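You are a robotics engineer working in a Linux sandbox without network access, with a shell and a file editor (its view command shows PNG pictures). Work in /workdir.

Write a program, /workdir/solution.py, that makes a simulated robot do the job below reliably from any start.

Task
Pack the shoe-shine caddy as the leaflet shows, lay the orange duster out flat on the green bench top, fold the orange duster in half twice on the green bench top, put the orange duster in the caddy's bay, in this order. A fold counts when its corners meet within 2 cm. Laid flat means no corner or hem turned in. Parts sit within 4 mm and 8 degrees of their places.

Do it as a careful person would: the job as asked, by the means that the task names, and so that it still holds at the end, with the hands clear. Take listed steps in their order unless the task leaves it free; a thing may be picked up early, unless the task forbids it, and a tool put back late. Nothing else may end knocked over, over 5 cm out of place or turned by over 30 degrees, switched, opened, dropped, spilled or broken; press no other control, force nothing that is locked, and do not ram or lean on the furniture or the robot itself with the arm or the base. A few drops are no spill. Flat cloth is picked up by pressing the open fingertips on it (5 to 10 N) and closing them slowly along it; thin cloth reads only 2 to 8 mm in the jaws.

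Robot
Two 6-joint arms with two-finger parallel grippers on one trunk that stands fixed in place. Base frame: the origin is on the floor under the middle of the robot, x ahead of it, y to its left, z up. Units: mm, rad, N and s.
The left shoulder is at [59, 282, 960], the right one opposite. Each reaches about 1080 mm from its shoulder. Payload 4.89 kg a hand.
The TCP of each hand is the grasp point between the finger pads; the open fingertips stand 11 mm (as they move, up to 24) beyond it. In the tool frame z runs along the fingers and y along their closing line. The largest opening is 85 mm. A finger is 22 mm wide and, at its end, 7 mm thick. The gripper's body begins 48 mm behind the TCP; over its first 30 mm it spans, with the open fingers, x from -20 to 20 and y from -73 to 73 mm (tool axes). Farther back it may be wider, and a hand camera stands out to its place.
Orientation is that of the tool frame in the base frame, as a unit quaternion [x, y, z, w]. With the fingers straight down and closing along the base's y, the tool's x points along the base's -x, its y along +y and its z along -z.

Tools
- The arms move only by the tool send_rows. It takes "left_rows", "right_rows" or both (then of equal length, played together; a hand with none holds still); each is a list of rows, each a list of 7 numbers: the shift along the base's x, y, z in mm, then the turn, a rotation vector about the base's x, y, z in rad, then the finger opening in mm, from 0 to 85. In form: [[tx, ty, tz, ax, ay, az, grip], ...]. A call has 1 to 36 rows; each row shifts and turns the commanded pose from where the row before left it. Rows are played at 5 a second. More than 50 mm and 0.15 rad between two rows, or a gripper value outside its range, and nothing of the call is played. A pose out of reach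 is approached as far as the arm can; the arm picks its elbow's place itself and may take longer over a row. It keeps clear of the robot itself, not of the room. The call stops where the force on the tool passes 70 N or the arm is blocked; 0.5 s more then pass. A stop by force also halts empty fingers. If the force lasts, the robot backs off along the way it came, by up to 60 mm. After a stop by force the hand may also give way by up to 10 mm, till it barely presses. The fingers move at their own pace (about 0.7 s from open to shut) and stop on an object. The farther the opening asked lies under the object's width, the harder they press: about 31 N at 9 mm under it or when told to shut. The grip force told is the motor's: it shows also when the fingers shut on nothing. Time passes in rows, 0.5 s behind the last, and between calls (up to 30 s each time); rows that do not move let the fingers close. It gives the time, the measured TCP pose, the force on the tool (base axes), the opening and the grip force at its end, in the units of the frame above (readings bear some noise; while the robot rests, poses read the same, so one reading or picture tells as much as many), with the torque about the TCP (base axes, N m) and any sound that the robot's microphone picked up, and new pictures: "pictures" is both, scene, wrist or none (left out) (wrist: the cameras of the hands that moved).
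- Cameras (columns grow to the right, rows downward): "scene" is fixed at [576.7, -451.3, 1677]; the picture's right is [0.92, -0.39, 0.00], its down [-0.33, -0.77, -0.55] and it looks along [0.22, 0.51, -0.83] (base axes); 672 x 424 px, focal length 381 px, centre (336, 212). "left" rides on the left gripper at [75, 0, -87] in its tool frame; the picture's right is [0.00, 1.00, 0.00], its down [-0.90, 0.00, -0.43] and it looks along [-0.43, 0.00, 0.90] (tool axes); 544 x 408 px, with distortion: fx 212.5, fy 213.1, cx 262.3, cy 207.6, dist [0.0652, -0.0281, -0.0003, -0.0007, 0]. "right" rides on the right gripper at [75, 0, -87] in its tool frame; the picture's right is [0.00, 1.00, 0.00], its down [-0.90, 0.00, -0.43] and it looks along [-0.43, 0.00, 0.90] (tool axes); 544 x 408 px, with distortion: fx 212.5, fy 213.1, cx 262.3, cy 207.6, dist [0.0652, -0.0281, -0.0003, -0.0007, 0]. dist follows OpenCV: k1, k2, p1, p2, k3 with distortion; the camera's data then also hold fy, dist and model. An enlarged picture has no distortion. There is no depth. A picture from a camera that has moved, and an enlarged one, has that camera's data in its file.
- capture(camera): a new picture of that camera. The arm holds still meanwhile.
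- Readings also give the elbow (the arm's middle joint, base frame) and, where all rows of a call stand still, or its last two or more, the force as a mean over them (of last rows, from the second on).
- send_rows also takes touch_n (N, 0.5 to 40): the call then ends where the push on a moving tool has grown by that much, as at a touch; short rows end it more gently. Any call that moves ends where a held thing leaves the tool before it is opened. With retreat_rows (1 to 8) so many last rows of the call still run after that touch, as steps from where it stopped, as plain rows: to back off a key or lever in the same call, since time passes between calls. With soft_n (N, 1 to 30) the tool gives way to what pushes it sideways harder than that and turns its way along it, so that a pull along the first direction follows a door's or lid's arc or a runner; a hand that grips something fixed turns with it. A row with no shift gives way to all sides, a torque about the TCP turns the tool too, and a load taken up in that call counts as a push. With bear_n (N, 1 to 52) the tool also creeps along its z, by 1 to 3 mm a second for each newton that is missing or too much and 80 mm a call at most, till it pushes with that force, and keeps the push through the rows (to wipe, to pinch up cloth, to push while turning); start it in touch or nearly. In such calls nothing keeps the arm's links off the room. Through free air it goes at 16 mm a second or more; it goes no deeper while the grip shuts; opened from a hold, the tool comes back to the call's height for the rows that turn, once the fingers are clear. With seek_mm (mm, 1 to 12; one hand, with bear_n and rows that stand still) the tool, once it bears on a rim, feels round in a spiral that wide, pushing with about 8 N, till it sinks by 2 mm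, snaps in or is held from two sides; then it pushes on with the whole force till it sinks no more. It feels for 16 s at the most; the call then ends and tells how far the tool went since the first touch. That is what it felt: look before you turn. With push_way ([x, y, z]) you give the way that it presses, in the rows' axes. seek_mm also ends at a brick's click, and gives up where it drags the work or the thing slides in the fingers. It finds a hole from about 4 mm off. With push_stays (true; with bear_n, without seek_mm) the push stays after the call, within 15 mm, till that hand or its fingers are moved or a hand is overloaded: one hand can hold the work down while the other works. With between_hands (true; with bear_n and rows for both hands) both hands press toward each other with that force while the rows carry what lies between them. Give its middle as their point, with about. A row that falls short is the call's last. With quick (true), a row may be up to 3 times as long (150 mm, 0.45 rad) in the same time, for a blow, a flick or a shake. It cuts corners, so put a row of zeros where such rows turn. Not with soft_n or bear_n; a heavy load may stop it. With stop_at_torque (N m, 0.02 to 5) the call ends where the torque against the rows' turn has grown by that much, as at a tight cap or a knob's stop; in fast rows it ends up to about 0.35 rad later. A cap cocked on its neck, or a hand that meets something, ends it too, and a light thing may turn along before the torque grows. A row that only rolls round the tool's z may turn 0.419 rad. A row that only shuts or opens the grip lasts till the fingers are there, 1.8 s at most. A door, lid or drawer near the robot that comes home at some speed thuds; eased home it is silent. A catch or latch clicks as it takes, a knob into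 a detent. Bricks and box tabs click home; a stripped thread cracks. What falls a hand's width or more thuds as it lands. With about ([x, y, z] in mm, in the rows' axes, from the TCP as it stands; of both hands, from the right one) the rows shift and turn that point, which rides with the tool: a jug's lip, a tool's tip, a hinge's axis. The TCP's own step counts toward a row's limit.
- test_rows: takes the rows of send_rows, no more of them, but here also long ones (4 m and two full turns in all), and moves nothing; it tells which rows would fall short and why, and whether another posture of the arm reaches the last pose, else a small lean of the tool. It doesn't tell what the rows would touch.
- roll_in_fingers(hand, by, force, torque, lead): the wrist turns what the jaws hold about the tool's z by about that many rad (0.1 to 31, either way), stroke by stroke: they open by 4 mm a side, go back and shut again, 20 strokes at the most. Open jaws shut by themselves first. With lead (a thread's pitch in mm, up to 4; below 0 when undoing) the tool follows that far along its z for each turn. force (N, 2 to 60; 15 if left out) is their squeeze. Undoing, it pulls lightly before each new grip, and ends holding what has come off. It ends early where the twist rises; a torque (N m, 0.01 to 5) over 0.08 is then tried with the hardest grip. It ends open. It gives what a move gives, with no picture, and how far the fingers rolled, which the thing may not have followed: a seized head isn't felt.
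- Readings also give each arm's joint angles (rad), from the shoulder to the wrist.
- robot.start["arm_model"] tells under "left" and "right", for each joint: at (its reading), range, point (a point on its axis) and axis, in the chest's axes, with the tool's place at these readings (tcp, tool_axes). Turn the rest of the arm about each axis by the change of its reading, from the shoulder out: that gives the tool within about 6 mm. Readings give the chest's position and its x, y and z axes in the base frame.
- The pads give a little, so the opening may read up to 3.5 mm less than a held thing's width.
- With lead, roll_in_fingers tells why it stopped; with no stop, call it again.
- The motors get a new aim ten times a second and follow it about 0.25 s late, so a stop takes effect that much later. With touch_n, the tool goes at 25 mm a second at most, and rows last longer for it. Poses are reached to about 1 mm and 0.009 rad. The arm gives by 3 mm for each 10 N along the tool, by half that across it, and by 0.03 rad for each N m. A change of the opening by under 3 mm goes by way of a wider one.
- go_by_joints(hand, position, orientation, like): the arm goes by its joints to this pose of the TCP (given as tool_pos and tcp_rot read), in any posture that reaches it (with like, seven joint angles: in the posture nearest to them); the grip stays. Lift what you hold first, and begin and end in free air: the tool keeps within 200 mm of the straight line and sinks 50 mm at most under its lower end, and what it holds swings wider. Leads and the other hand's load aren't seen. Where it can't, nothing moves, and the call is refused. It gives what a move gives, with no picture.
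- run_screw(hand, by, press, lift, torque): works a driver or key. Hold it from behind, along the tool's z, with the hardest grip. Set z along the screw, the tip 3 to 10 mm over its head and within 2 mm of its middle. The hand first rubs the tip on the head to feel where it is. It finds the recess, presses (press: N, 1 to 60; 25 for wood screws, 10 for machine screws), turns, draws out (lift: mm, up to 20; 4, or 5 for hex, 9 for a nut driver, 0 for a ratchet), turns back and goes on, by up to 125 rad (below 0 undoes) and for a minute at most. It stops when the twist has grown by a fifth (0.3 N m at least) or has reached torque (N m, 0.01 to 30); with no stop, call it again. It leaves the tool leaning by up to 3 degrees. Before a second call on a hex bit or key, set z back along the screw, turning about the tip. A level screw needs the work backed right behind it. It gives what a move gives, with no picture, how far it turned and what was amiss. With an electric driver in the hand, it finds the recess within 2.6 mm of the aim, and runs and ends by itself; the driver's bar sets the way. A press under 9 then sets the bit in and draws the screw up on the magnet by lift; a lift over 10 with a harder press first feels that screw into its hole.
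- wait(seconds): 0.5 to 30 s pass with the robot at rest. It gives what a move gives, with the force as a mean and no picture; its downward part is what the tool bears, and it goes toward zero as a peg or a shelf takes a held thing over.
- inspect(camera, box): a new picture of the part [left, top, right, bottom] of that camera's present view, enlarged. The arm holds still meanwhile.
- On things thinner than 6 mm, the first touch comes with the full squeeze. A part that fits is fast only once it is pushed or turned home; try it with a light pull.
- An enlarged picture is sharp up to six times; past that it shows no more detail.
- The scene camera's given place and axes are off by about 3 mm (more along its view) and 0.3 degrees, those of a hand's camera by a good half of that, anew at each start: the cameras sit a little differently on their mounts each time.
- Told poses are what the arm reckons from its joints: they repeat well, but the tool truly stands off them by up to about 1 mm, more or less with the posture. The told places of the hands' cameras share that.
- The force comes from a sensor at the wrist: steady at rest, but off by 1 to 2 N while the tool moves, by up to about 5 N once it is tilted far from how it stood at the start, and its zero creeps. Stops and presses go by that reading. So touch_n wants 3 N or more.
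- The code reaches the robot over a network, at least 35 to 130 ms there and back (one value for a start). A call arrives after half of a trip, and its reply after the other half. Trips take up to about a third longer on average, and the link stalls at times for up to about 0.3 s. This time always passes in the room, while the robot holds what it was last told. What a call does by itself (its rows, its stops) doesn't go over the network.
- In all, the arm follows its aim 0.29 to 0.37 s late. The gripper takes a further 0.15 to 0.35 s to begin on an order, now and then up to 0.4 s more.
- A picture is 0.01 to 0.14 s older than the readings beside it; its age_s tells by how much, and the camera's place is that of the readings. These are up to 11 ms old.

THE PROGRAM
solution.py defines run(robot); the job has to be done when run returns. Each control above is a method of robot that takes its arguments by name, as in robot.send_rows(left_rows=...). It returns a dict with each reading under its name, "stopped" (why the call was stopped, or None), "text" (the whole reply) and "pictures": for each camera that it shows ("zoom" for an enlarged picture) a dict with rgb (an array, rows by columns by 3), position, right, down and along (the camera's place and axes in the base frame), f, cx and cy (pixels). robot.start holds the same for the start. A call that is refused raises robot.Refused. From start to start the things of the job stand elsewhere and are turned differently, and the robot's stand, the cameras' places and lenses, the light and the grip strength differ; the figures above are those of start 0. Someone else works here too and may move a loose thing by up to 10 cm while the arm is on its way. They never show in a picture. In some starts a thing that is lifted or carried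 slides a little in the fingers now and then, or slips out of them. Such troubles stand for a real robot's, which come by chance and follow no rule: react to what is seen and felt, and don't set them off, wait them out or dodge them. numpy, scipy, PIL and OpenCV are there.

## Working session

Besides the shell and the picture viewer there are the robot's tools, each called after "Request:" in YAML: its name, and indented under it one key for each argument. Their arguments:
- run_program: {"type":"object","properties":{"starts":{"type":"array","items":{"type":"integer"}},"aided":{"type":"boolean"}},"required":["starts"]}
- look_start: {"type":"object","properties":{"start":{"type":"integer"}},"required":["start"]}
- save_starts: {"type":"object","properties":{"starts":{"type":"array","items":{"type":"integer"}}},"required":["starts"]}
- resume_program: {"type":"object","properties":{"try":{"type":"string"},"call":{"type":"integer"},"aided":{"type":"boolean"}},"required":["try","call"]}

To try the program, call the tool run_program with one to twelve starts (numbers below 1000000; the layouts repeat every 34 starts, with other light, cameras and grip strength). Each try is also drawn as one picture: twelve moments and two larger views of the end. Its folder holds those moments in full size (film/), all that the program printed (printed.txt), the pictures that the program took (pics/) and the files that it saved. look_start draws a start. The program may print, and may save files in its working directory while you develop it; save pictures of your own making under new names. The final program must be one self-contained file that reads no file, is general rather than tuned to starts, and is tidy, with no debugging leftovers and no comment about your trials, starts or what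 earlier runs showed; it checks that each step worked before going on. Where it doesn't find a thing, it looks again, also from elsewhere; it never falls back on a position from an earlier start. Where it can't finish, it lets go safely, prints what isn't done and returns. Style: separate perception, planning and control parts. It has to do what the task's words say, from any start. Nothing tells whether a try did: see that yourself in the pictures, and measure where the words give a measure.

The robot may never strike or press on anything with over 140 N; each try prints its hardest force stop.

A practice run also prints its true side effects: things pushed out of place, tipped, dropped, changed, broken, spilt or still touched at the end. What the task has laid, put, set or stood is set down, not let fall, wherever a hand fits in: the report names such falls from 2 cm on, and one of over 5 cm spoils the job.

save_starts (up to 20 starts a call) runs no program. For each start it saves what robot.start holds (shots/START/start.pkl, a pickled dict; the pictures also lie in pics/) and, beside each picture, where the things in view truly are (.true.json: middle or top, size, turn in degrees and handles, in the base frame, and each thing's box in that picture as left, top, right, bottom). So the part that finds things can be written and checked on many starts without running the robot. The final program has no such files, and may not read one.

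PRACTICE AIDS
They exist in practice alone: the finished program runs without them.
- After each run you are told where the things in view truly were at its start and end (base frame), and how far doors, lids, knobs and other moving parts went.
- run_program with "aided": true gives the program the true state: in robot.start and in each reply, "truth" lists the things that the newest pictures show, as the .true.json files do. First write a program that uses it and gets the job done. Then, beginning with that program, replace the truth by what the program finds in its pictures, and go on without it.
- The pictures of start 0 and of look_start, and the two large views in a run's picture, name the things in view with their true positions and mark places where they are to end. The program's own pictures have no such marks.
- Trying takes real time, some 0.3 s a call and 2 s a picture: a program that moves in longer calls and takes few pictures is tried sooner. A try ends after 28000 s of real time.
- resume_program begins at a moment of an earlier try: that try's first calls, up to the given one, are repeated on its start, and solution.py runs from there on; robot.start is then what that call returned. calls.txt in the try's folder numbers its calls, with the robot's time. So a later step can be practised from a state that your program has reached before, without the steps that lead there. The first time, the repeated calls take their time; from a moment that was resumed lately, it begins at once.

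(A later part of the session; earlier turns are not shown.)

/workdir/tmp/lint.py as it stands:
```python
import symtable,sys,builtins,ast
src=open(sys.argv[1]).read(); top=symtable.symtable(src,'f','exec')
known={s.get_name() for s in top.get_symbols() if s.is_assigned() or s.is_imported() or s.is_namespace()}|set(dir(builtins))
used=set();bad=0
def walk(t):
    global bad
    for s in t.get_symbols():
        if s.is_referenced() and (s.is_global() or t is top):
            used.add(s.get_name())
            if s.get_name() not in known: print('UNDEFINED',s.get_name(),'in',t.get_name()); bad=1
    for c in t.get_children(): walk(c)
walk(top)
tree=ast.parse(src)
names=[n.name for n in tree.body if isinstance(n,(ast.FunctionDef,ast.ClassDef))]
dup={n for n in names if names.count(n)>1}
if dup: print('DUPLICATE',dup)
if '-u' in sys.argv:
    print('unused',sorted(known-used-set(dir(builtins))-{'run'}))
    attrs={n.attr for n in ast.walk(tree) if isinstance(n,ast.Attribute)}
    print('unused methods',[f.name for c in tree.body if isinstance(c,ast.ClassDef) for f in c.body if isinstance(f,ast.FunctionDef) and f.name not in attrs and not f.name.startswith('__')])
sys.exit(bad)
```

```bash
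cd /workdir; wc -l src/*.py exp/*.py; cat mk.sh; cat src/j_cloth.py
```

```text
    18 src/a_head.py
   233 src/b_geom.py
   107 src/b_shapes.py
   145 src/c1_see.py
   230 src/c2_things.py
   181 src/c3_cloth.py
    75 src/d_arm.py
   352 src/e_plan.py
   318 src/f_cloth_plan.py
    99 src/g_control.py
   140 src/h_work.py
   192 src/i_pack.py
   253 src/j_cloth.py
    28 exp/c0.py
     8 exp/c1.py
    29 exp/cl.py
    67 exp/core0.py
    34 exp/dev.py
    10 exp/e1.py
    13 exp/e2.py
    17 exp/e3.py
    25 exp/e4.py
    44 exp/e5.py
    13 exp/e6.py
    25 exp/e7.py
    11 exp/e8.py
    49 exp/f1.py
    31 exp/pk.py
    33 exp/rs.py
     4 exp/v.py
    16 exp/x1.py
  2800 total
#!/bin/bash
# mk.sh exp/file... : build an experiment as solution.py
cd /workdir; cat src/[a-y]*.py exp/dev.py "$@" > solution.py; python3 tmp/lint.py solution.py && echo built


# ======================================================================================
# The job: the duster
# ======================================================================================

class Folder:
    """Lays the duster flat, folds it twice and puts it in the bay."""

    SPREADS = 8
    FLAT = 7.0  # how far a hem or corner may fall short

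    def __init__(self, place):
        self.place, self.hands, self.scene, self.arms = place, place.hands, place.scene, place.arms
        self.last_seen = out_of(self.scene.caddy, (-30, 290, 0))[:2]
        self.site = None

    def look(self, near=None, z=CLOTH_Z):
        """Find the duster, first where it should be."""
        spots = [self.last_seen if near is None else near]
        spots += [out_of(self.scene.caddy, (x, y, 0))[:2] for x, y in
                  ((-30, 290), (-30, -290), (-60, 0), (-30, 560), (220, 400), (-30, -480), (220, -380))]
        for spot in spots:
            for distance in (420, 490):
                hand = self.place.nearer_hand(spot)
                aim = spot + 0.1 * distance * unit(self.arms[hand].base[:2] - spot)
                sights = self.place.look(hand, aim, distance) or self.place.look(other(hand), aim, distance)
                duster = find_duster(sights[0], self.scene, z) if sights else None
                if duster is None:
                    break
                self.last_seen = spot = duster.middle
                if duster.whole or distance > 420:
                    note("seen", None, duster)
                    return duster
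        raise Trouble("the duster is not to be seen")

    def press_down(self, openings, force):
        for _ in range(3):
            self.hands.work_jaws({hand: [opening] * 4 for hand, opening in openings.items()}, bear_n=force, push_way=[0, 0, -1])
            if min(self.hands.force(hand)[2] for hand in openings) > 0.6 * force:
                break

    def set_fingertips(self, handling):
        """Press the fingertips on the cloth, as far apart as each pinch begins."""
        hands, grips = self.hands, handling.grips
        openings = {hand: pinch.opening for hand, pinch in handling.pinches.items()}
        note("plan", None, handling)
        self.place.bring({hand: hover(self.arms[hand], grip) for hand, grip in grips.items()}, max(openings.values()))
        hands.move({hand: [grip.moved(25 * UP)] for hand, grip in grips.items()}, opening=openings)
        hands.move({hand: [grip.moved(3 * UP)] for hand, grip in grips.items()}, step=8, touch_n=10)
        self.press_down(openings, handling.force)

    def slide_jaws(self, pinches, last, step=3.3):
        """Change the openings to `last` while pressing down."""
        count = 1 + int(min(abs(last - pinch.opening) for pinch in pinches.values()) / step)
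        rows = {}
        for hand, pinch in pinches.items():
            widths = np.linspace(pinch.opening, last, count)
            rows[hand] = np.array([[*pinch.inward * (not pinch.even) * (a - b) / 2, fingertip(b) - fingertip(a),
                                    *left_of(pinch.inward) * (pinch.roll(a) - pinch.roll(b)), 0, b]
                                   for a, b in zip(widths, widths[1:])])
        self.hands.send(rows, bear_n=max(pinch.force for pinch in pinches.values()), push_way=[0, 0, -1])

    def take(self, handling):
        """Press the open fingertips on the cloth and close them along it."""
        hands, pinches = self.hands, handling.pinches
        self.set_fingertips(handling)
        self.slide_jaws(pinches, 9.0)
        hands.work_jaws({hand: [0] for hand in pinches})
        note("closed", None, handling)
        for _ in range(3):
            if min(hands.squeeze(hand) for hand in pinches) > 12:
                break
            hands.send({hand: np.tile([0, 0, 0.4, 0, 0, 0, 0], (4, 1)) for hand in pinches})
            note("closed", None, handling)
        note("pinched", None, handling)
        self.check_hold(pinches)

    def smooth(self, edge, way):
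        handling = plan_stroke(self.arms, self.scene, edge, way)
        if handling:
            hand, = handling.grips
            self.set_fingertips(handling)
            self.slide_jaws(handling.pinches, STROKE[1], 8)
            self.place.rise(hand, 70)

    def pat(self, hand, spots, z, force=12.0):
        """Press the cloth down with shut fingers, at one spot after the other."""
        hands, yaw = self.hands, self.hands.pose(hand).yaw
        for pose in filter(None, (fingers_at(self.arms[hand], at(spot, z), yaw) for spot in spots)):
            hands.move({hand: [pose.moved(45 * UP), pose.moved(22 * UP)]}, opening={hand: 8.0}, step=25)
            hands.move({hand: [pose.moved(-8 * UP)]}, step=8, touch_n=force)
            hands.move({hand: [hands.pose(hand).moved(45 * UP)]}, step=25)

    def check_hold(self, hands):
        if min(self.hands.width(hand) for hand in hands) < 0.8:
            raise Trouble("the duster is not in the jaws")

    def carry(self, paths, step=35):
        self.place.follow(paths, step=step, rest=2)
        self.check_hold(paths)

    def release(self, ways, sweep, opening=28.0):
        """Open the jaws and sweep on, so that the hindmost finger unrolls what was pinched."""
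        self.hands.work_jaws({hand: [opening] * 2 for hand in ways})
        paths = {}
        for hand, way in ways.items():
            pose = self.hands.pose(hand)
            tip = tip_of(pose, opening)
            paths[hand] = [fingers_at(self.arms[hand], tip + at(ahead * way, rise), pose.yaw, opening, pose.lean) or pose
                           for ahead, rise in ((sweep, 0), (sweep + 8, 25), (sweep, 90))]
        self.hands.move(paths, step=18)

    def unpinch(self, handling):
        """Open the jaws as they were closed, so that the ruck between them lies down again, and lift them."""
        pinches = handling.pinches
        self.hands.send({hand: np.array([[*-pinch.inward * pinch.opening / 8, 0, 0, 0, 0, share * pinch.opening]
                                         for share in (0.3, 0.55, 0.8, 1.05)]) for hand, pinch in pinches.items()})
        self.hands.move({hand: [self.hands.pose(hand).moved(30 * UP)] for hand in pinches}, step=15)
        for hand in pinches:
            self.place.rise(hand, 60)

    def let_go(self):
        """Set down whatever the jaws still hold, and lift the hands clear."""
        holding = [hand for hand in HANDS if self.hands.opening[hand] == 0]
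        if any(self.hands.width(hand) > 0.8 for hand in holding):
            hand = max(holding, key=self.hands.width)
            self.hands.work_jaws({other(hand): [40, 40]})
            if self.hands.pose(hand).pos[2] > BENCH_Z + 60:
                self.place.rise(other(hand), 60)
                self.place.park(other(hand))
                path = self.site.paths(self.arms, {hand: self.hands.pose(hand).yaw}, 0, self.site.DRAW[2:])
                self.hands.move({hand: list(filter(None, path[hand]))}, step=35)
        self.hands.work_jaws({hand: [40, 40] for hand in HANDS})
        for hand in HANDS:
            if self.hands.pose(hand).pos[2] < BENCH_Z + 100:
                self.place.rise(hand, 80)

    def stretch(self, yaws, station):
        """Draw the hands apart till the cloth between them is taut; gives their span then."""
        hands, site = self.hands, self.site
        across = at(left_of(heading(site.yaw)), 0)

        def span():
            return (tip_of(hands.pose("left")) - tip_of(hands.pose("right"))) @ across

        def pull():
            return (hands.force("right") - hands.force("left")) @ across / 2

        slack = pull()
        for _ in range(6):
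            paths = site.paths(self.arms, yaws, min(span() + 90, 375), [station])
            if span() > 370 or not paths_are_clear(self.arms, self.scene, paths, 0):
                break
            hands.move(paths, step=2.5, touch_n=3)
            hands.work_jaws({hand: [0, 0, 0] for hand in HANDS})
            note("stretch", None, span(), pull(), slack)
            self.check_hold(HANDS)
            if pull() - slack > 1.5:
                return span() - (pull() - slack - 1.0) / 0.6
        return span()

    def spread(self, handling):
        site = self.site
        self.take(handling)
        self.carry(handling.paths)
        yaws = {hand: path[-1].yaw for hand, path in handling.paths.items()}
        span = self.stretch(yaws, site.DRAW[0])
        for narrower in np.arange(0, span, 20):
            paths = site.paths(self.arms, yaws, span - narrower, site.DRAW)
            if paths_are_clear(self.arms, self.scene, paths, 30):
                self.carry(paths)
                self.release({hand: -heading(site.yaw) for hand in HANDS}, STYLE["sweep"])
                return
        raise Trouble("no room to draw the duster out")

    def smooth_out(self, duster):
        """Wipe out the hems and corners that are turned in on top, the near ones first."""
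        tried = []
        while duster.open and len(tried) < 8:
            flaws = [flaw for flaw in duster.flaws if flaw.depth > self.FLAT
                     and all(flaw.way @ old.way < 0.9 or flaw.depth < old.depth - 3 for old in tried)]
            if not flaws:
                break
            flaw = max(flaws, key=lambda flaw: flaw.depth - 4 * flaw.way @ heading(self.site.yaw))
            tried.append(flaw)
            note("flaw", None, flaw, self.site)
            for rim, depth in flaw.spots:
                self.smooth(rim - max(2 * depth - 45, 0) * flaw.way, flaw.way)
            duster = self.look(duster.middle)
        return duster

    def move_over(self, duster, chance):
        """Take the duster up by some spot of its edge, and draw it out over the site."""
        outline = duster.outline
        for i in chance.integers(len(outline), size=30):
            pinch = Pinch(outline[i], left_of(unit(outline[(i + 12) % len(outline)] - outline[i - 12])), 50.0)
            if handling := plan_move(self.arms, self.scene, self.site, pinch):
                self.take(handling)
                self.carry(handling.paths)
                self.release({hand: -heading(self.site.yaw) for hand in handling.grips}, 0)
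                return
        raise Trouble("the duster can't be taken up")

    def flatten(self):
        chance, best, stale = np.random.default_rng(0), 0.0, 0
        duster = self.look()
        self.site = self.site or next(find_sites(self.arms, self.scene, duster.middle), None)
        if self.site is None:
            raise Trouble("no room to lay the duster out")
        note("site", None, self.site)
        for _ in range(self.SPREADS):
            best, stale = (duster.share, 0) if duster.share > min(best + 0.03, 0.85) else (best, stale + 1)
            try:
                note("spread", None, duster)
                spreads = list(itertools.islice(plan_spreads(self.arms, self.scene, self.site, duster), 2))
                if spreads and stale < 4:
                    self.spread(spreads[-1 if stale == 2 else 0])
                else:
                    best = 0.0
                    self.move_over(duster, chance)
                duster = self.smooth_out(self.look(self.site.middle))
            except Trouble as trouble:
                print(f"duster: {trouble}; looking again")
                self.let_go()
                duster = self.look(self.site.middle)
            if duster.turned_in <= self.FLAT and note("flat"):
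                return duster
        raise Trouble("the duster does not lie flat")

    def fold(self, duster, handling, sweep):
        """Fold the duster in half; gives it as it then lies, and the way that it was drawn."""
        if handling is None:
            raise Trouble("no way to fold the duster where it lies")
        way = next(iter(handling.pinches.values())).inward
        self.take(handling)
        self.carry(handling.paths, step=25)
        note("laid", None, handling)
        self.release({hand: way for hand in handling.grips}, sweep, 22)
        return self.look(duster.middle), way

    def stow(self, duster, way):
        handling = plan_stow(self.arms, self.scene, duster, way)
        if handling is None:
            raise Trouble("no way to take the duster to the bay")
        self.take(handling)
        self.carry(handling.paths, step=25)
        note("laid", None, handling)
        self.release({hand: unit((path[-1].pos - path[-3].pos)[:2]) for hand, path in handling.paths.items()}, STOW_SWEEP)
        return self.look(out_of(self.scene.caddy, at(BAY.middle, 0))[:2], BENCH_Z + CADDY_FLOOR + 6)


STOW_SWEEP = 10.0
```

```bash
cd /workdir; cat src/f_cloth_plan.py; cat src/c3_cloth.py
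```

```text
# ======================================================================================
# Planning: the duster
# ======================================================================================

SIDES = {"left": 1.0, "right": -1.0}
CLOTH_Z = BENCH_Z + 2
ROLL_TILL = 24.0
ALONG_HEM = 13.0  # from a corner to the middle of the fingers that take it


def fingers_at(arm, point, yaw, width=0.0, lean=(0.0, 0.0), level=False):
    """The pose with the fingertips at a point, leant outward no more than the reach asks for; or None.
    With level, it leans only so that both fingertips stay equally high."""
    outward = unit((point - arm.base)[:2])
    way = heading(yaw) * np.sign(heading(yaw) @ outward) if level else outward
    for extra in np.arange(0, 0.62 if level else 1.1, 0.05):
        pose = Pose(np.zeros(3), yaw, lean + extra * way)
        low_corner = FINGER_HALF * abs(pose.rot[2, 0]) * UP
        pose = pose.moved(point + low_corner - fingertip(width) * pose.rot[:, 2])
        if arm.reaches(pose) and arm.solve(pose)[0][2] > 0.42:
            return pose
    return None


def tip_of(pose, width=0.0):
    return pose.pos + fingertip(width) * pose.rot[:, 2]


def paths_are_clear(arms, scene, paths, width, margin=4.0):
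    """Whether hands that go through their poses in step keep clear of each other and of the things."""
    if any(pose is None for path in paths.values() for pose in path):
        return False
    fixed = [(frame, piece) for frame, piece in scene.things() + scene.room() + [TRUNK] if piece is not BENCH_TOP]
    for poses in zip(*paths.values()):
        poses = dict(zip(paths, poses))
        for hand, pose in poses.items():
            second = arms[other(hand)]
            pieces = arm_pieces(second, poses.get(other(hand)) or parked_pose(second, scene))
            crowded = len(poses) > 1 and np.linalg.norm((pose.pos - second.base)[:2]) < 315
            if crowded or clearance(arms[hand], pose, width, fixed + pieces) < margin:
                return False
    return True


def leaning_cost(paths):
    return sum(max(pose.lean @ pose.lean for pose in path) for path in paths.values())


@dataclass(frozen=True, eq=False)
class Pinch:
    """A hold on the duster: the jaws close along `inward`, from a hem or fold at `edge` into the cloth."""
    edge: np.ndarray
    inward: np.ndarray
    opening: float = 36.0
    outside: float = 0.0  # how far beyond the edge the outer pad comes down
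    force: float = 7.0
    even: bool = False  # whether both fingertips move as the jaws close; else the inner one stays
    step: float = 0.0  # how much lower the outer fingertip has to be, to touch the bench beside a stack
    z: float = CLOTH_Z

    def roll(self, opening):
        return self.step / (max(opening, ROLL_TILL) + 7)

    @property
    def taken(self):
        """The length of cloth that ends up between the pads."""
        return self.opening - self.outside

    def poses(self, arm):
        """The poses that set the open fingertips on it, the camera on one side or the other."""
        point = at(self.edge + (self.opening / 2 - self.outside) * self.inward, self.z)
        yaws = (wound(arm, Pose(point, angle_of(self.inward) + turn)).yaw for turn in (np.pi / 2, -np.pi / 2))
        poses = (fingers_at(arm, point, yaw, self.opening, self.roll(self.opening) * self.inward, True) for yaw in yaws)
        return [pose for pose in poses if pose and hover(arm, pose)]


@dataclass
class Handling:
    """One hand or two pinch the duster and take it along their paths."""
    pinches: dict
    grips: dict
    paths: dict
    cost: float

    @property
    def force(self):
        return max(pinch.force for pinch in self.pinches.values())


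def best_handling(arms, scene, pinches, paths_for, width=0.0):
    """The easiest way to take these pinches along paths_for(grips), or None."""
    handlings = []
    for poses in itertools.product(*(pinch.poses(arms[hand]) for hand, pinch in pinches.items())):
        grips = dict(zip(pinches, poses))
        paths = paths_for(grips)
        whole = {hand: [hover(arms[hand], grips[hand]), grips[hand], *paths[hand]] for hand in grips}
        if paths_are_clear(arms, scene, whole, max(width, *(pinch.opening for pinch in pinches.values()))):
            cost = sum(6 * grips[hand].lean @ grips[hand].lean + max(strain(arms[hand], pose) for pose in path) / 8
                       for hand, path in whole.items())
            handlings.append(Handling(pinches, grips, paths, cost + leaning_cost(paths)))
    return min(handlings, key=lambda handling: handling.cost, default=None)


@dataclass(frozen=True, eq=False)
class Site:
    """A free square of the bench, on which the duster is drawn out."""
    middle: np.ndarray
    yaw: float

    # Where the fingertips pass as they draw it toward the robot: ahead of the middle, and over the bench.
    DRAW = ((175, 285), (95, 215), (15, 130), (-65, 55), (-125, 14))

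    def point(self, ahead, left, height):
        return at(self.middle + turn2(self.yaw) @ (ahead, left), BENCH_Z + height)

    def paths(self, arms, yaws, span, stations):
        """Each hand's poses through some stations, the two a span apart."""
        return {hand: [fingers_at(arms[hand], self.point(ahead, SIDES[hand] * span / 2, height), yaw)
                       for ahead, height in stations] for hand, yaw in yaws.items()}


def find_sites(arms, scene, near):
    """Sites that both hands can work on, the best first; those beside `near` are liked better."""
    half = DUSTER_SIDE / 2
    rim = Prism(half, half, 0, 0).rim(0)[:, :2]
    rim = np.linspace(rim, np.roll(rim, 1, 0), 7).reshape(-1, 2)
    roomy = []
    for middle in Grid(scene.bench + half, scene.bench + BENCH_SIZE - half, 25.0).points(0)[..., :2].reshape(-1, 2):
        for yaw in (-0.5, -0.25, 0.0, 0.25, 0.5) if abs(middle[1]) < 520 and 400 < middle[0] < 900 else ():
            points = middle + rim @ turn2(yaw).T
            if scene.on_bench(points, 40).all():
                points = np.c_[points, np.full(len(points), BENCH_Z + 10)]
                room = min(piece.distance(into(frame, points)).min() for frame, piece in scene.things())
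                if room > 35:
                    roomy.append((Site(middle, yaw), room))

    def cost(site, room):
        far = max(np.linalg.norm((site.point(half, SIDES[hand] * half, 0) - arms[hand].base)[:2]) for hand in HANDS)
        close = min(np.linalg.norm((site.point(-half, SIDES[hand] * half, 0) - arms[hand].base)[:2]) for hand in HANDS)
        across = np.prod(into(scene.caddy, [at(site.middle, 0), at(near, 0)])[:, 1]) < 0
        return (max(far - 840, 0) ** 2 + max(400 - close, 0) ** 2) / 100 ** 2 + (max(90 - room, 0) / 50) ** 2 + 1.5 * across + site.yaw ** 2

    def workable(site):
        yaws = {hand: site.yaw - SIDES[hand] * np.pi / 2 for hand in HANDS}
        return paths_are_clear(arms, scene, site.paths(arms, yaws, DUSTER_SIDE, site.DRAW), 40, 15)

    def within_reach(site):
        corners = {hand: site.point(half + 10, SIDES[hand] * half, 0)[:2] for hand in HANDS}
        return all(Pinch(corner, unit(site.middle - corner)).poses(arms[hand]) for hand, corner in corners.items())

    sites = [site for site, _ in sorted(roomy, key=lambda one: cost(*one))]
    return filter(workable, itertools.chain(filter(within_reach, sites), sites))


STYLE = dict(diagonal=False, sweep=25.0, bias=0.0, force=5.0)


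def corner_pinches(corner, toward):
    """Pinches at a corner, each with the way of the hem that leads from it toward a point."""
    if corner.before @ corner.after > 0.5 or corner.score < 0.15:
        along = left_of(corner.inward) * np.sign(left_of(corner.inward) @ (toward - corner.tip))
        return [(Pinch(corner.tip, corner.inward, opening=44.0), along)]
    hems = [turn2(turn) @ corner.inward for turn in (np.pi / 4, -np.pi / 4)]
    inward, along = sorted(hems, key=lambda hem: hem @ (toward - corner.tip))
    pinches = [Pinch(corner.tip + ALONG_HEM * along, inward), Pinch(corner.tip, corner.inward, opening=40.0)]
    if STYLE["diagonal"]:
        pinches.reverse()
    return [(pinch, along) for pinch in pinches + [Pinch(corner.tip + ALONG_HEM * inward, along)]]


def plan_spread(arms, scene, site, left, right):
    """Lift the duster by two corners till it hangs over the site."""
    pinches, hems = {}, {}
    for hand, corner, second in (("left", left, right), ("right", right, left)):
        within_reach = [one for one in corner_pinches(corner, second.tip) if one[0].poses(arms[hand])]
        if not within_reach:
            return None
        pinches[hand], hems[hand] = within_reach[0]

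    def paths_for(grips):
        tips = {hand: tip_of(pose)[:2] for hand, pose in grips.items()}
        middle, line = (tips["left"] + tips["right"]) / 2, tips["left"] - tips["right"]
        turn = wrap(site.yaw + np.pi / 2 - angle_of(line))
        goal = site.point(site.DRAW[0][0], 0, 0)
        paths = {hand: [] for hand in HANDS}
        for share, height in ((0, 60), (0.1, 200), (0.3, 290), (0.55, 300), (0.8, 300), (1, site.DRAW[0][1])):
            for hand in HANDS:
                point = middle + share * (goal[:2] - middle) + SIDES[hand] * turn2(share * turn) @ line / 2
                yaw = grips[hand].yaw + share * (turn + wrap(angle_of(line) - angle_of(-SIDES[hand] * hems[hand])))
                paths[hand].append(fingers_at(arms[hand], at(point, BENCH_Z + height), yaw))
        return paths

    return best_handling(arms, scene, pinches, paths_for)


def pair_promise(duster, a, b):
    """How likely two tips are to be the ends of one hem, and to leave the duster flat when spread."""
    distance = np.linalg.norm(a.tip - b.tip)
    if distance < 95:
        return 0.0
    ends = [np.linalg.norm(duster.outline - corner.tip, axis=1).argmin() for corner in (a, b)]
    around = abs(wrap(ends[0] - ends[1], len(duster.outline)))
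    one_hem = abs(around - DUSTER_SIDE) < 25 and distance > 0.85 * around
    return ((0.06 + a.score) * (0.06 + b.score) * min(distance / 180, 1.0)
            * (3.0 if one_hem else 0.05 if distance > DUSTER_SIDE + 15 else 1.0))


def plan_spreads(arms, scene, site, duster):
    """Two-handed spreads that can be done, the most promising first. The far corners are liked best:
    they trailed in the last spread, and to draw the duster out by them turns it over."""
    def promise(a, b):
        trailing = np.clip(((a.tip + b.tip) / 2 - duster.middle) @ heading(site.yaw) / 130, -1, 1)
        return pair_promise(duster, a, b) * (1 + 0.4 * unit(a.tip - b.tip) @ across) * (8.0 if duster.open else 2.0) ** trailing

    across = left_of(heading(site.yaw))
    pairs = [(a, b) for a, b in itertools.permutations(duster.corners[:8], 2)
             if unit(a.tip - b.tip) @ across > -0.3 and promise(a, b) > 0]
    pairs.sort(key=lambda pair: -promise(*pair))
    return filter(None, (plan_spread(arms, scene, site, *pair) for pair in pairs[:24]))


def plan_move(arms, scene, site, pinch):
    """Take the duster up with one hand and draw it out over the site, passing over the bay if need be."""
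    def paths_for(grips):
        (hand, grip), = grips.items()
        points = [at(pinch.edge, BENCH_Z + 80), at(pinch.edge, BENCH_Z + 330)]
        if np.prod(into(scene.caddy, [at(site.middle, 0), points[0]])[:, 1]) < 0:
            side = np.sign(into(scene.caddy, points[0])[1])
            points += [out_of(scene.caddy, (-120, y, 400)) for y in (190 * side, 0, -190 * side)]
        points += [site.point(ahead, 0, height) for ahead, height in ((175, 360), *site.DRAW)]
        return {hand: [fingers_at(arms[hand], point, grip.yaw) for point in points]}

    handlings = (best_handling(arms, scene, {hand: pinch}, paths_for) for hand in HANDS)
    return min(filter(None, handlings), key=lambda handling: handling.cost, default=None)


STROKE = (8.0, 78.0)  # the opening before and after


def plan_stroke(arms, scene, edge, outward):
    """One fingertip holds the duster down while the other smooths it out and over its edge, aslant if need be."""
    shut, wide = STROKE

    def handling(hand, way):
        pinch = Pinch(edge - (wide - shut - 4) * way, -way, shut, force=STYLE["force"], step=STYLE["bias"])
        return best_handling(arms, scene, {hand: pinch}, lambda grips: {
            hand: [grips[hand].moved(at((wide - shut) / 2 * way, fingertip(wide) - fingertip(shut)))]}, wide)

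    handlings = (easiest(handling(hand, turn2(slant) @ outward) for hand in HANDS) for slant in (0, 0.4, -0.4, 0.8, -0.8))
    return next(filter(None, handlings), None)


def easiest(handlings):
    return min(filter(None, handlings), key=lambda handling: handling.cost, default=None)


def plan_first_fold(arms, scene, duster):
    """Both hands lift the duster by its middle line till the halves hang, and draw it out doubled."""
    stations = ((0, 50, 0), (-40, 110, 0), (-100, 145, 0), (-45, 105, 0.2), (20, 48, 0.4), (68, 12, 0.6))

    def handling(line, ends):
        way = left_of(line)
        pinches = {hand: Pinch(spot, way, 38.0, 19.0, even=True) for hand, spot in ends.items()}
        return best_handling(arms, scene, pinches, lambda grips: {
            hand: [fingers_at(arms[hand], at(ends[hand] + ahead * way, CLOTH_Z + height), grip.yaw, lean=-pitch * way)
                   for ahead, height, pitch in stations] for hand, grip in grips.items()})

    middles = duster.side_middles
    lines = ((a, b, unit(b - a)) for a, b in zip(middles, np.roll(middles, 2, 0)))
    return easiest(handling(line, dict(zip(hands, (a + 30 * line, b - 30 * line))))
                   for a, b, line in lines for hands in (HANDS, HANDS[::-1]))


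TURN = dict(opening=57.0, outside=5.0, force=13.0, pitch=0.8, low=14.0, short=5.0, high=0.85, sweep=0.0, shift=12.0, step=1.4)


def plan_second_fold(arms, scene, duster, spine):
    """One hand takes both layers at a short end and turns it over like a page."""
    def handling(hand, start, end):
        way, half = unit(end - start), np.linalg.norm(end - start) / 2
        start = start + TURN["shift"] * spine
        pinch = Pinch(start, way, TURN["opening"], TURN["outside"], TURN["force"], step=TURN["step"])
        radius = half - pinch.taken
        stations = [(half - radius * np.cos(np.pi * share) - TURN["short"] * share,
                     (TURN["low"] - 2) * share + TURN["high"] * radius * np.sin(np.pi * share), TURN["pitch"] * share)
                    for share in np.linspace(0, 1, 9)[1:]]
        return best_handling(arms, scene, {hand: pinch}, lambda grips: {
            hand: [fingers_at(arms[hand], at(start + ahead * way, CLOTH_Z + height), grips[hand].yaw, lean=-pitch * way)
                   for ahead, height, pitch in stations]})

    ends = duster.side_middles[int(duster.sides[1] < duster.sides[0])::2]
    ends = ends[np.argsort(ends[:, 1])]
    return easiest(handling(hand, *pair) for hand in HANDS for pair in (ends, ends[::-1])[TURN.get("ends", slice(None))])


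STOW = dict(slant=0.7, beyond=0.0)


def plan_stow(arms, scene, duster, pinch):
    """Carry the folded duster to the bay by a pinch, and draw it out there, square to the walls."""
    held = pinch.edge + pinch.taken * pinch.inward
    hanging = ((duster.outline - held) @ pinch.inward).max()
    floor, lengthwise = BENCH_Z + CADDY_FLOOR, left_of(heading(yaw_of(scene.caddy)))

    def handling(hand, turn):
        back = turn2(turn) @ pinch.inward
        end = out_of(scene.caddy, at(BAY.middle, 0))[:2] + turn2(turn) @ (held - duster.tips.mean(0)) - STOW["beyond"] * back
        draw = [at(end + STOW["slant"] * min(height - 9, hanging) * back, floor + height)
                for height in (hanging + 75, hanging + 9, hanging / 2, 9)]
        lift = [at(held + ahead * pinch.inward, BENCH_Z + z) for ahead, z in ((5, 30), (0.3 * hanging, hanging), (0.3 * hanging, hanging + 90))]
        stations = [(point, 0) for point in lift] + [((lift[-1] + draw[0]) / 2, 0.5)] + [(point, 1) for point in draw]
        return best_handling(arms, scene, {hand: pinch}, lambda grips: {
            hand: [fingers_at(arms[hand], point, grips[hand].yaw + share * turn) for point, share in stations]})

    turns = wrap(yaw_of(scene.caddy) + np.arange(4) * np.pi / 2 - angle_of(duster.tips[1] - duster.tips[0]))
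    return easiest(handling(hand, turn) for hand in HANDS for turn in turns if abs(turn2(turn) @ pinch.inward @ lengthwise) > 0.5)

# ======================================================================================
# Perception: the duster
# ======================================================================================

def orangeness(rgb):
    """Above zero on the duster, below it on the green bench; half-way at the border."""
    rgb = rgb.astype(np.float32)
    return (rgb[..., 0] - 1.1 * rgb[..., 1]) / (rgb[..., 0] + rgb[..., 1] + 20.0)


@dataclass
class Corner:
    """A sharp tip of the duster's outline. Its two sides run from it in the outline's sense."""
    tip: np.ndarray
    before: np.ndarray
    after: np.ndarray
    score: float

    @property
    def inward(self):
        return unit(self.before + self.after)


def trace_outline(mask, grid):
    """The largest outline of a mask, anticlockwise in the base frame, a point each mm."""
    contours, _ = cv2.findContours(mask.astype(np.uint8), cv2.RETR_EXTERNAL, cv2.CHAIN_APPROX_NONE)
    if not contours:
        return None
    line = grid.place(max(contours, key=cv2.contourArea)[:, 0, ::-1])
    if len(line) < 50:
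        return None
    line = ndimage.gaussian_filter1d(line, 1.0, axis=0, mode="wrap")
    if cv2.contourArea(line.astype(np.float32), True) < 0:
        line = line[::-1]
    line = np.vstack([line, line[:1]])
    run = np.r_[0, np.cumsum(np.linalg.norm(np.diff(line, axis=0), axis=1))]
    marks = np.arange(0, run[-1], 1.0)
    return np.c_[np.interp(marks, run, line[:, 0]), np.interp(marks, run, line[:, 1])]


def fit_line(points):
    """A point of the line, its way from the first point to the last, and the misfit."""
    middle = points.mean(0)
    _, spread, axes = np.linalg.svd(points - middle, full_matrices=False)
    way = axes[0] * np.sign((points[-1] - points[0]) @ axes[0])
    return middle, way, spread[1] / np.sqrt(len(points))


def cross2(a, b):
    return a[..., 0] * b[..., 1] - a[..., 1] * b[..., 0]


def find_corners(outline):
    """The outline's tips, best first: sharp, square ones with straight sides score near 1."""
    count = len(outline)
    back, forth = np.roll(outline, 9, 0) - outline, np.roll(outline, -9, 0) - outline
    bend = np.pi - np.arctan2(cross2(forth, back), np.sum(forth * back, 1)) % (2 * np.pi)
    peaks = (bend == ndimage.maximum_filter1d(bend, 19, mode="wrap")) & (bend > 0.6)
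    corners = []
    for i in np.flatnonzero(peaks):
        sides = [outline[(i + sense * np.arange(4, 46)) % count] for sense in (-1, 1)]
        (a, way_a, _), (b, way_b, _) = [fit_line(side[:16]) for side in sides]
        if cross2(way_b, way_a) < 0.25:
            continue
        tip = a + way_a * cross2(b - a, way_b) / cross2(way_a, way_b)
        (_, before, misfit_a), (_, after, misfit_b) = [fit_line(side) for side in sides]
        opening = np.arctan2(cross2(after, before), after @ before)
        blunt = max(np.linalg.norm(outline - tip, axis=1).min() - 1.0, 0.0)
        skew = (opening - np.pi / 2) / (0.3 if opening > np.pi / 2 else 0.5)
        flaws = skew ** 2 + (blunt / 1.5) ** 2 + (misfit_a ** 2 + misfit_b ** 2) / 1.2 ** 2
        corners.append(Corner(tip if blunt < 3 else outline[i], before, after, float(1 / (1 + flaws))))
    return sorted(corners, key=lambda corner: -corner.score)


@dataclass
class Flaw:
    """A hem or corner that falls short of the full square."""
    way: np.ndarray  # out of the square
    depth: float
    spots: list  # points of the square's rim, each with the depth there


@dataclass
class Duster:
    """The duster as it shows from above."""
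    outline: np.ndarray
    whole: bool  # whether the sight took in all of it

    @cached_property
    def share(self):
        """The part of its full area that it covers."""
        return cv2.contourArea(self.outline.astype(np.float32)) / DUSTER_SIDE ** 2

    @cached_property
    def middle(self):
        return (self.outline.min(0) + self.outline.max(0)) / 2

    @cached_property
    def corners(self):
        return find_corners(self.outline)

    @cached_property
    def yaws(self):
        """The ways out of the four sides of the smallest box round it."""
        return np.radians(cv2.minAreaRect(self.outline.astype(np.float32))[2]) + np.arange(4) * np.pi / 2

    @cached_property
    def tips(self):
        """The outermost points toward the corners of that box, anticlockwise."""
        return self.outline[(self.outline @ heading(self.yaws + np.pi / 4)).argmax(0)]

    @property
    def sides(self):
        return np.linalg.norm(np.roll(self.tips, -1, 0) - self.tips, axis=1)

    @property
    def side_middles(self):
        return (np.roll(self.tips, -1, 0) + self.tips) / 2

    @property
    def diagonals(self):
        return np.linalg.norm(self.tips[:2] - self.tips[2:], axis=1)

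    @property
    def open(self):
        """Whether it lies spread out, but for its hems and corners."""
        return self.share > 0.78 and self.sides.min() > 0.7 * DUSTER_SIDE and self.sides.max() < DUSTER_SIDE + 25

    def reach(self, yaw, across):
        """Where the outline begins and ends along a way, on a line so far to its left."""
        local = self.outline @ turn2(yaw)
        along = local[np.abs(local[:, 1] - across) < 0.8, 0]
        return along.min(), along.max()

    @cached_property
    def flaws(self):
        """How far each hem and each corner may be turned in. What a width lacks is laid to both its ends."""
        flaws = []
        for yaw in self.yaws:
            across = self.outline @ left_of(heading(yaw))
            stations = np.linspace(across.min() + 18, across.max() - 18, 4)
            spans = np.array([self.reach(yaw, y) for y in stations])
            depths = DUSTER_SIDE - np.ptp(spans, axis=1)
            rim = np.c_[spans[:, 0] + DUSTER_SIDE, stations] @ turn2(yaw).T
            flaws.append(Flaw(heading(yaw), depths[1:3].max(), [spot for spot in zip(rim, depths) if spot[1] > 4]))
        for yaw in self.yaws + np.pi / 4:
            chord = (self.outline @ heading(yaw)).max() - 20
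            low, high = self.reach(yaw - np.pi / 2, chord)
            depth = (high - low) / 2 - 20
            flaws.append(Flaw(heading(yaw), depth, [(turn2(yaw) @ (chord + 20 + depth, -(low + high) / 2), depth)]))
        return flaws

    @property
    def turned_in(self):
        return max(flaw.depth for flaw in self.flaws) if self.open else np.inf


def find_duster(sight, scene, z=BENCH_Z + 2):
    """The duster's outline on the level plane at height z, or None."""
    coarse = Grid(scene.bench - 20, scene.bench + BENCH_SIZE, 4.0)
    hidden = sight.hidden.copy()
    for frame, piece in scene.things():
        if piece not in (BAY, *BAY_WALLS):
            sight.cover(hidden, out_of(frame, piece.corners))
    points = coarse.points(z)
    dye = sight.likeness["orange"] + sight.likeness["brown"] + sight.likeness["red"]
    orange = sight.shows(points, hidden) & (sight.sample(dye, points) > 0.5)
    cells = np.argwhere(largest_patch(ndimage.binary_opening(orange & scene.on_bench(points[..., :2]))))
    if len(cells) * coarse.step ** 2 < 3000:
        return None
    grid = Grid(coarse.place(cells.min(0)) - 120, coarse.place(cells.max(0)) + 120, 1.0)
    points = grid.points(z)
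    shown = sight.shows(points, hidden)
    dyed = sight.sample(dye, points) > 0.5
    dyed = largest_patch(ndimage.binary_opening(dyed & shown & scene.on_bench(points[..., :2], -3), iterations=2))
    mask = ndimage.binary_dilation(dyed, iterations=4) & (orangeness(sight.sample(sight.rgb, points)) > 0.03)
    mask = ndimage.binary_opening(ndimage.binary_fill_holes(mask))
    outline = trace_outline(mask, grid)
    cut = ndimage.binary_dilation(mask, iterations=3) & ~sight.shows(points)
    return None if outline is None else Duster(outline, not cut.any())
```

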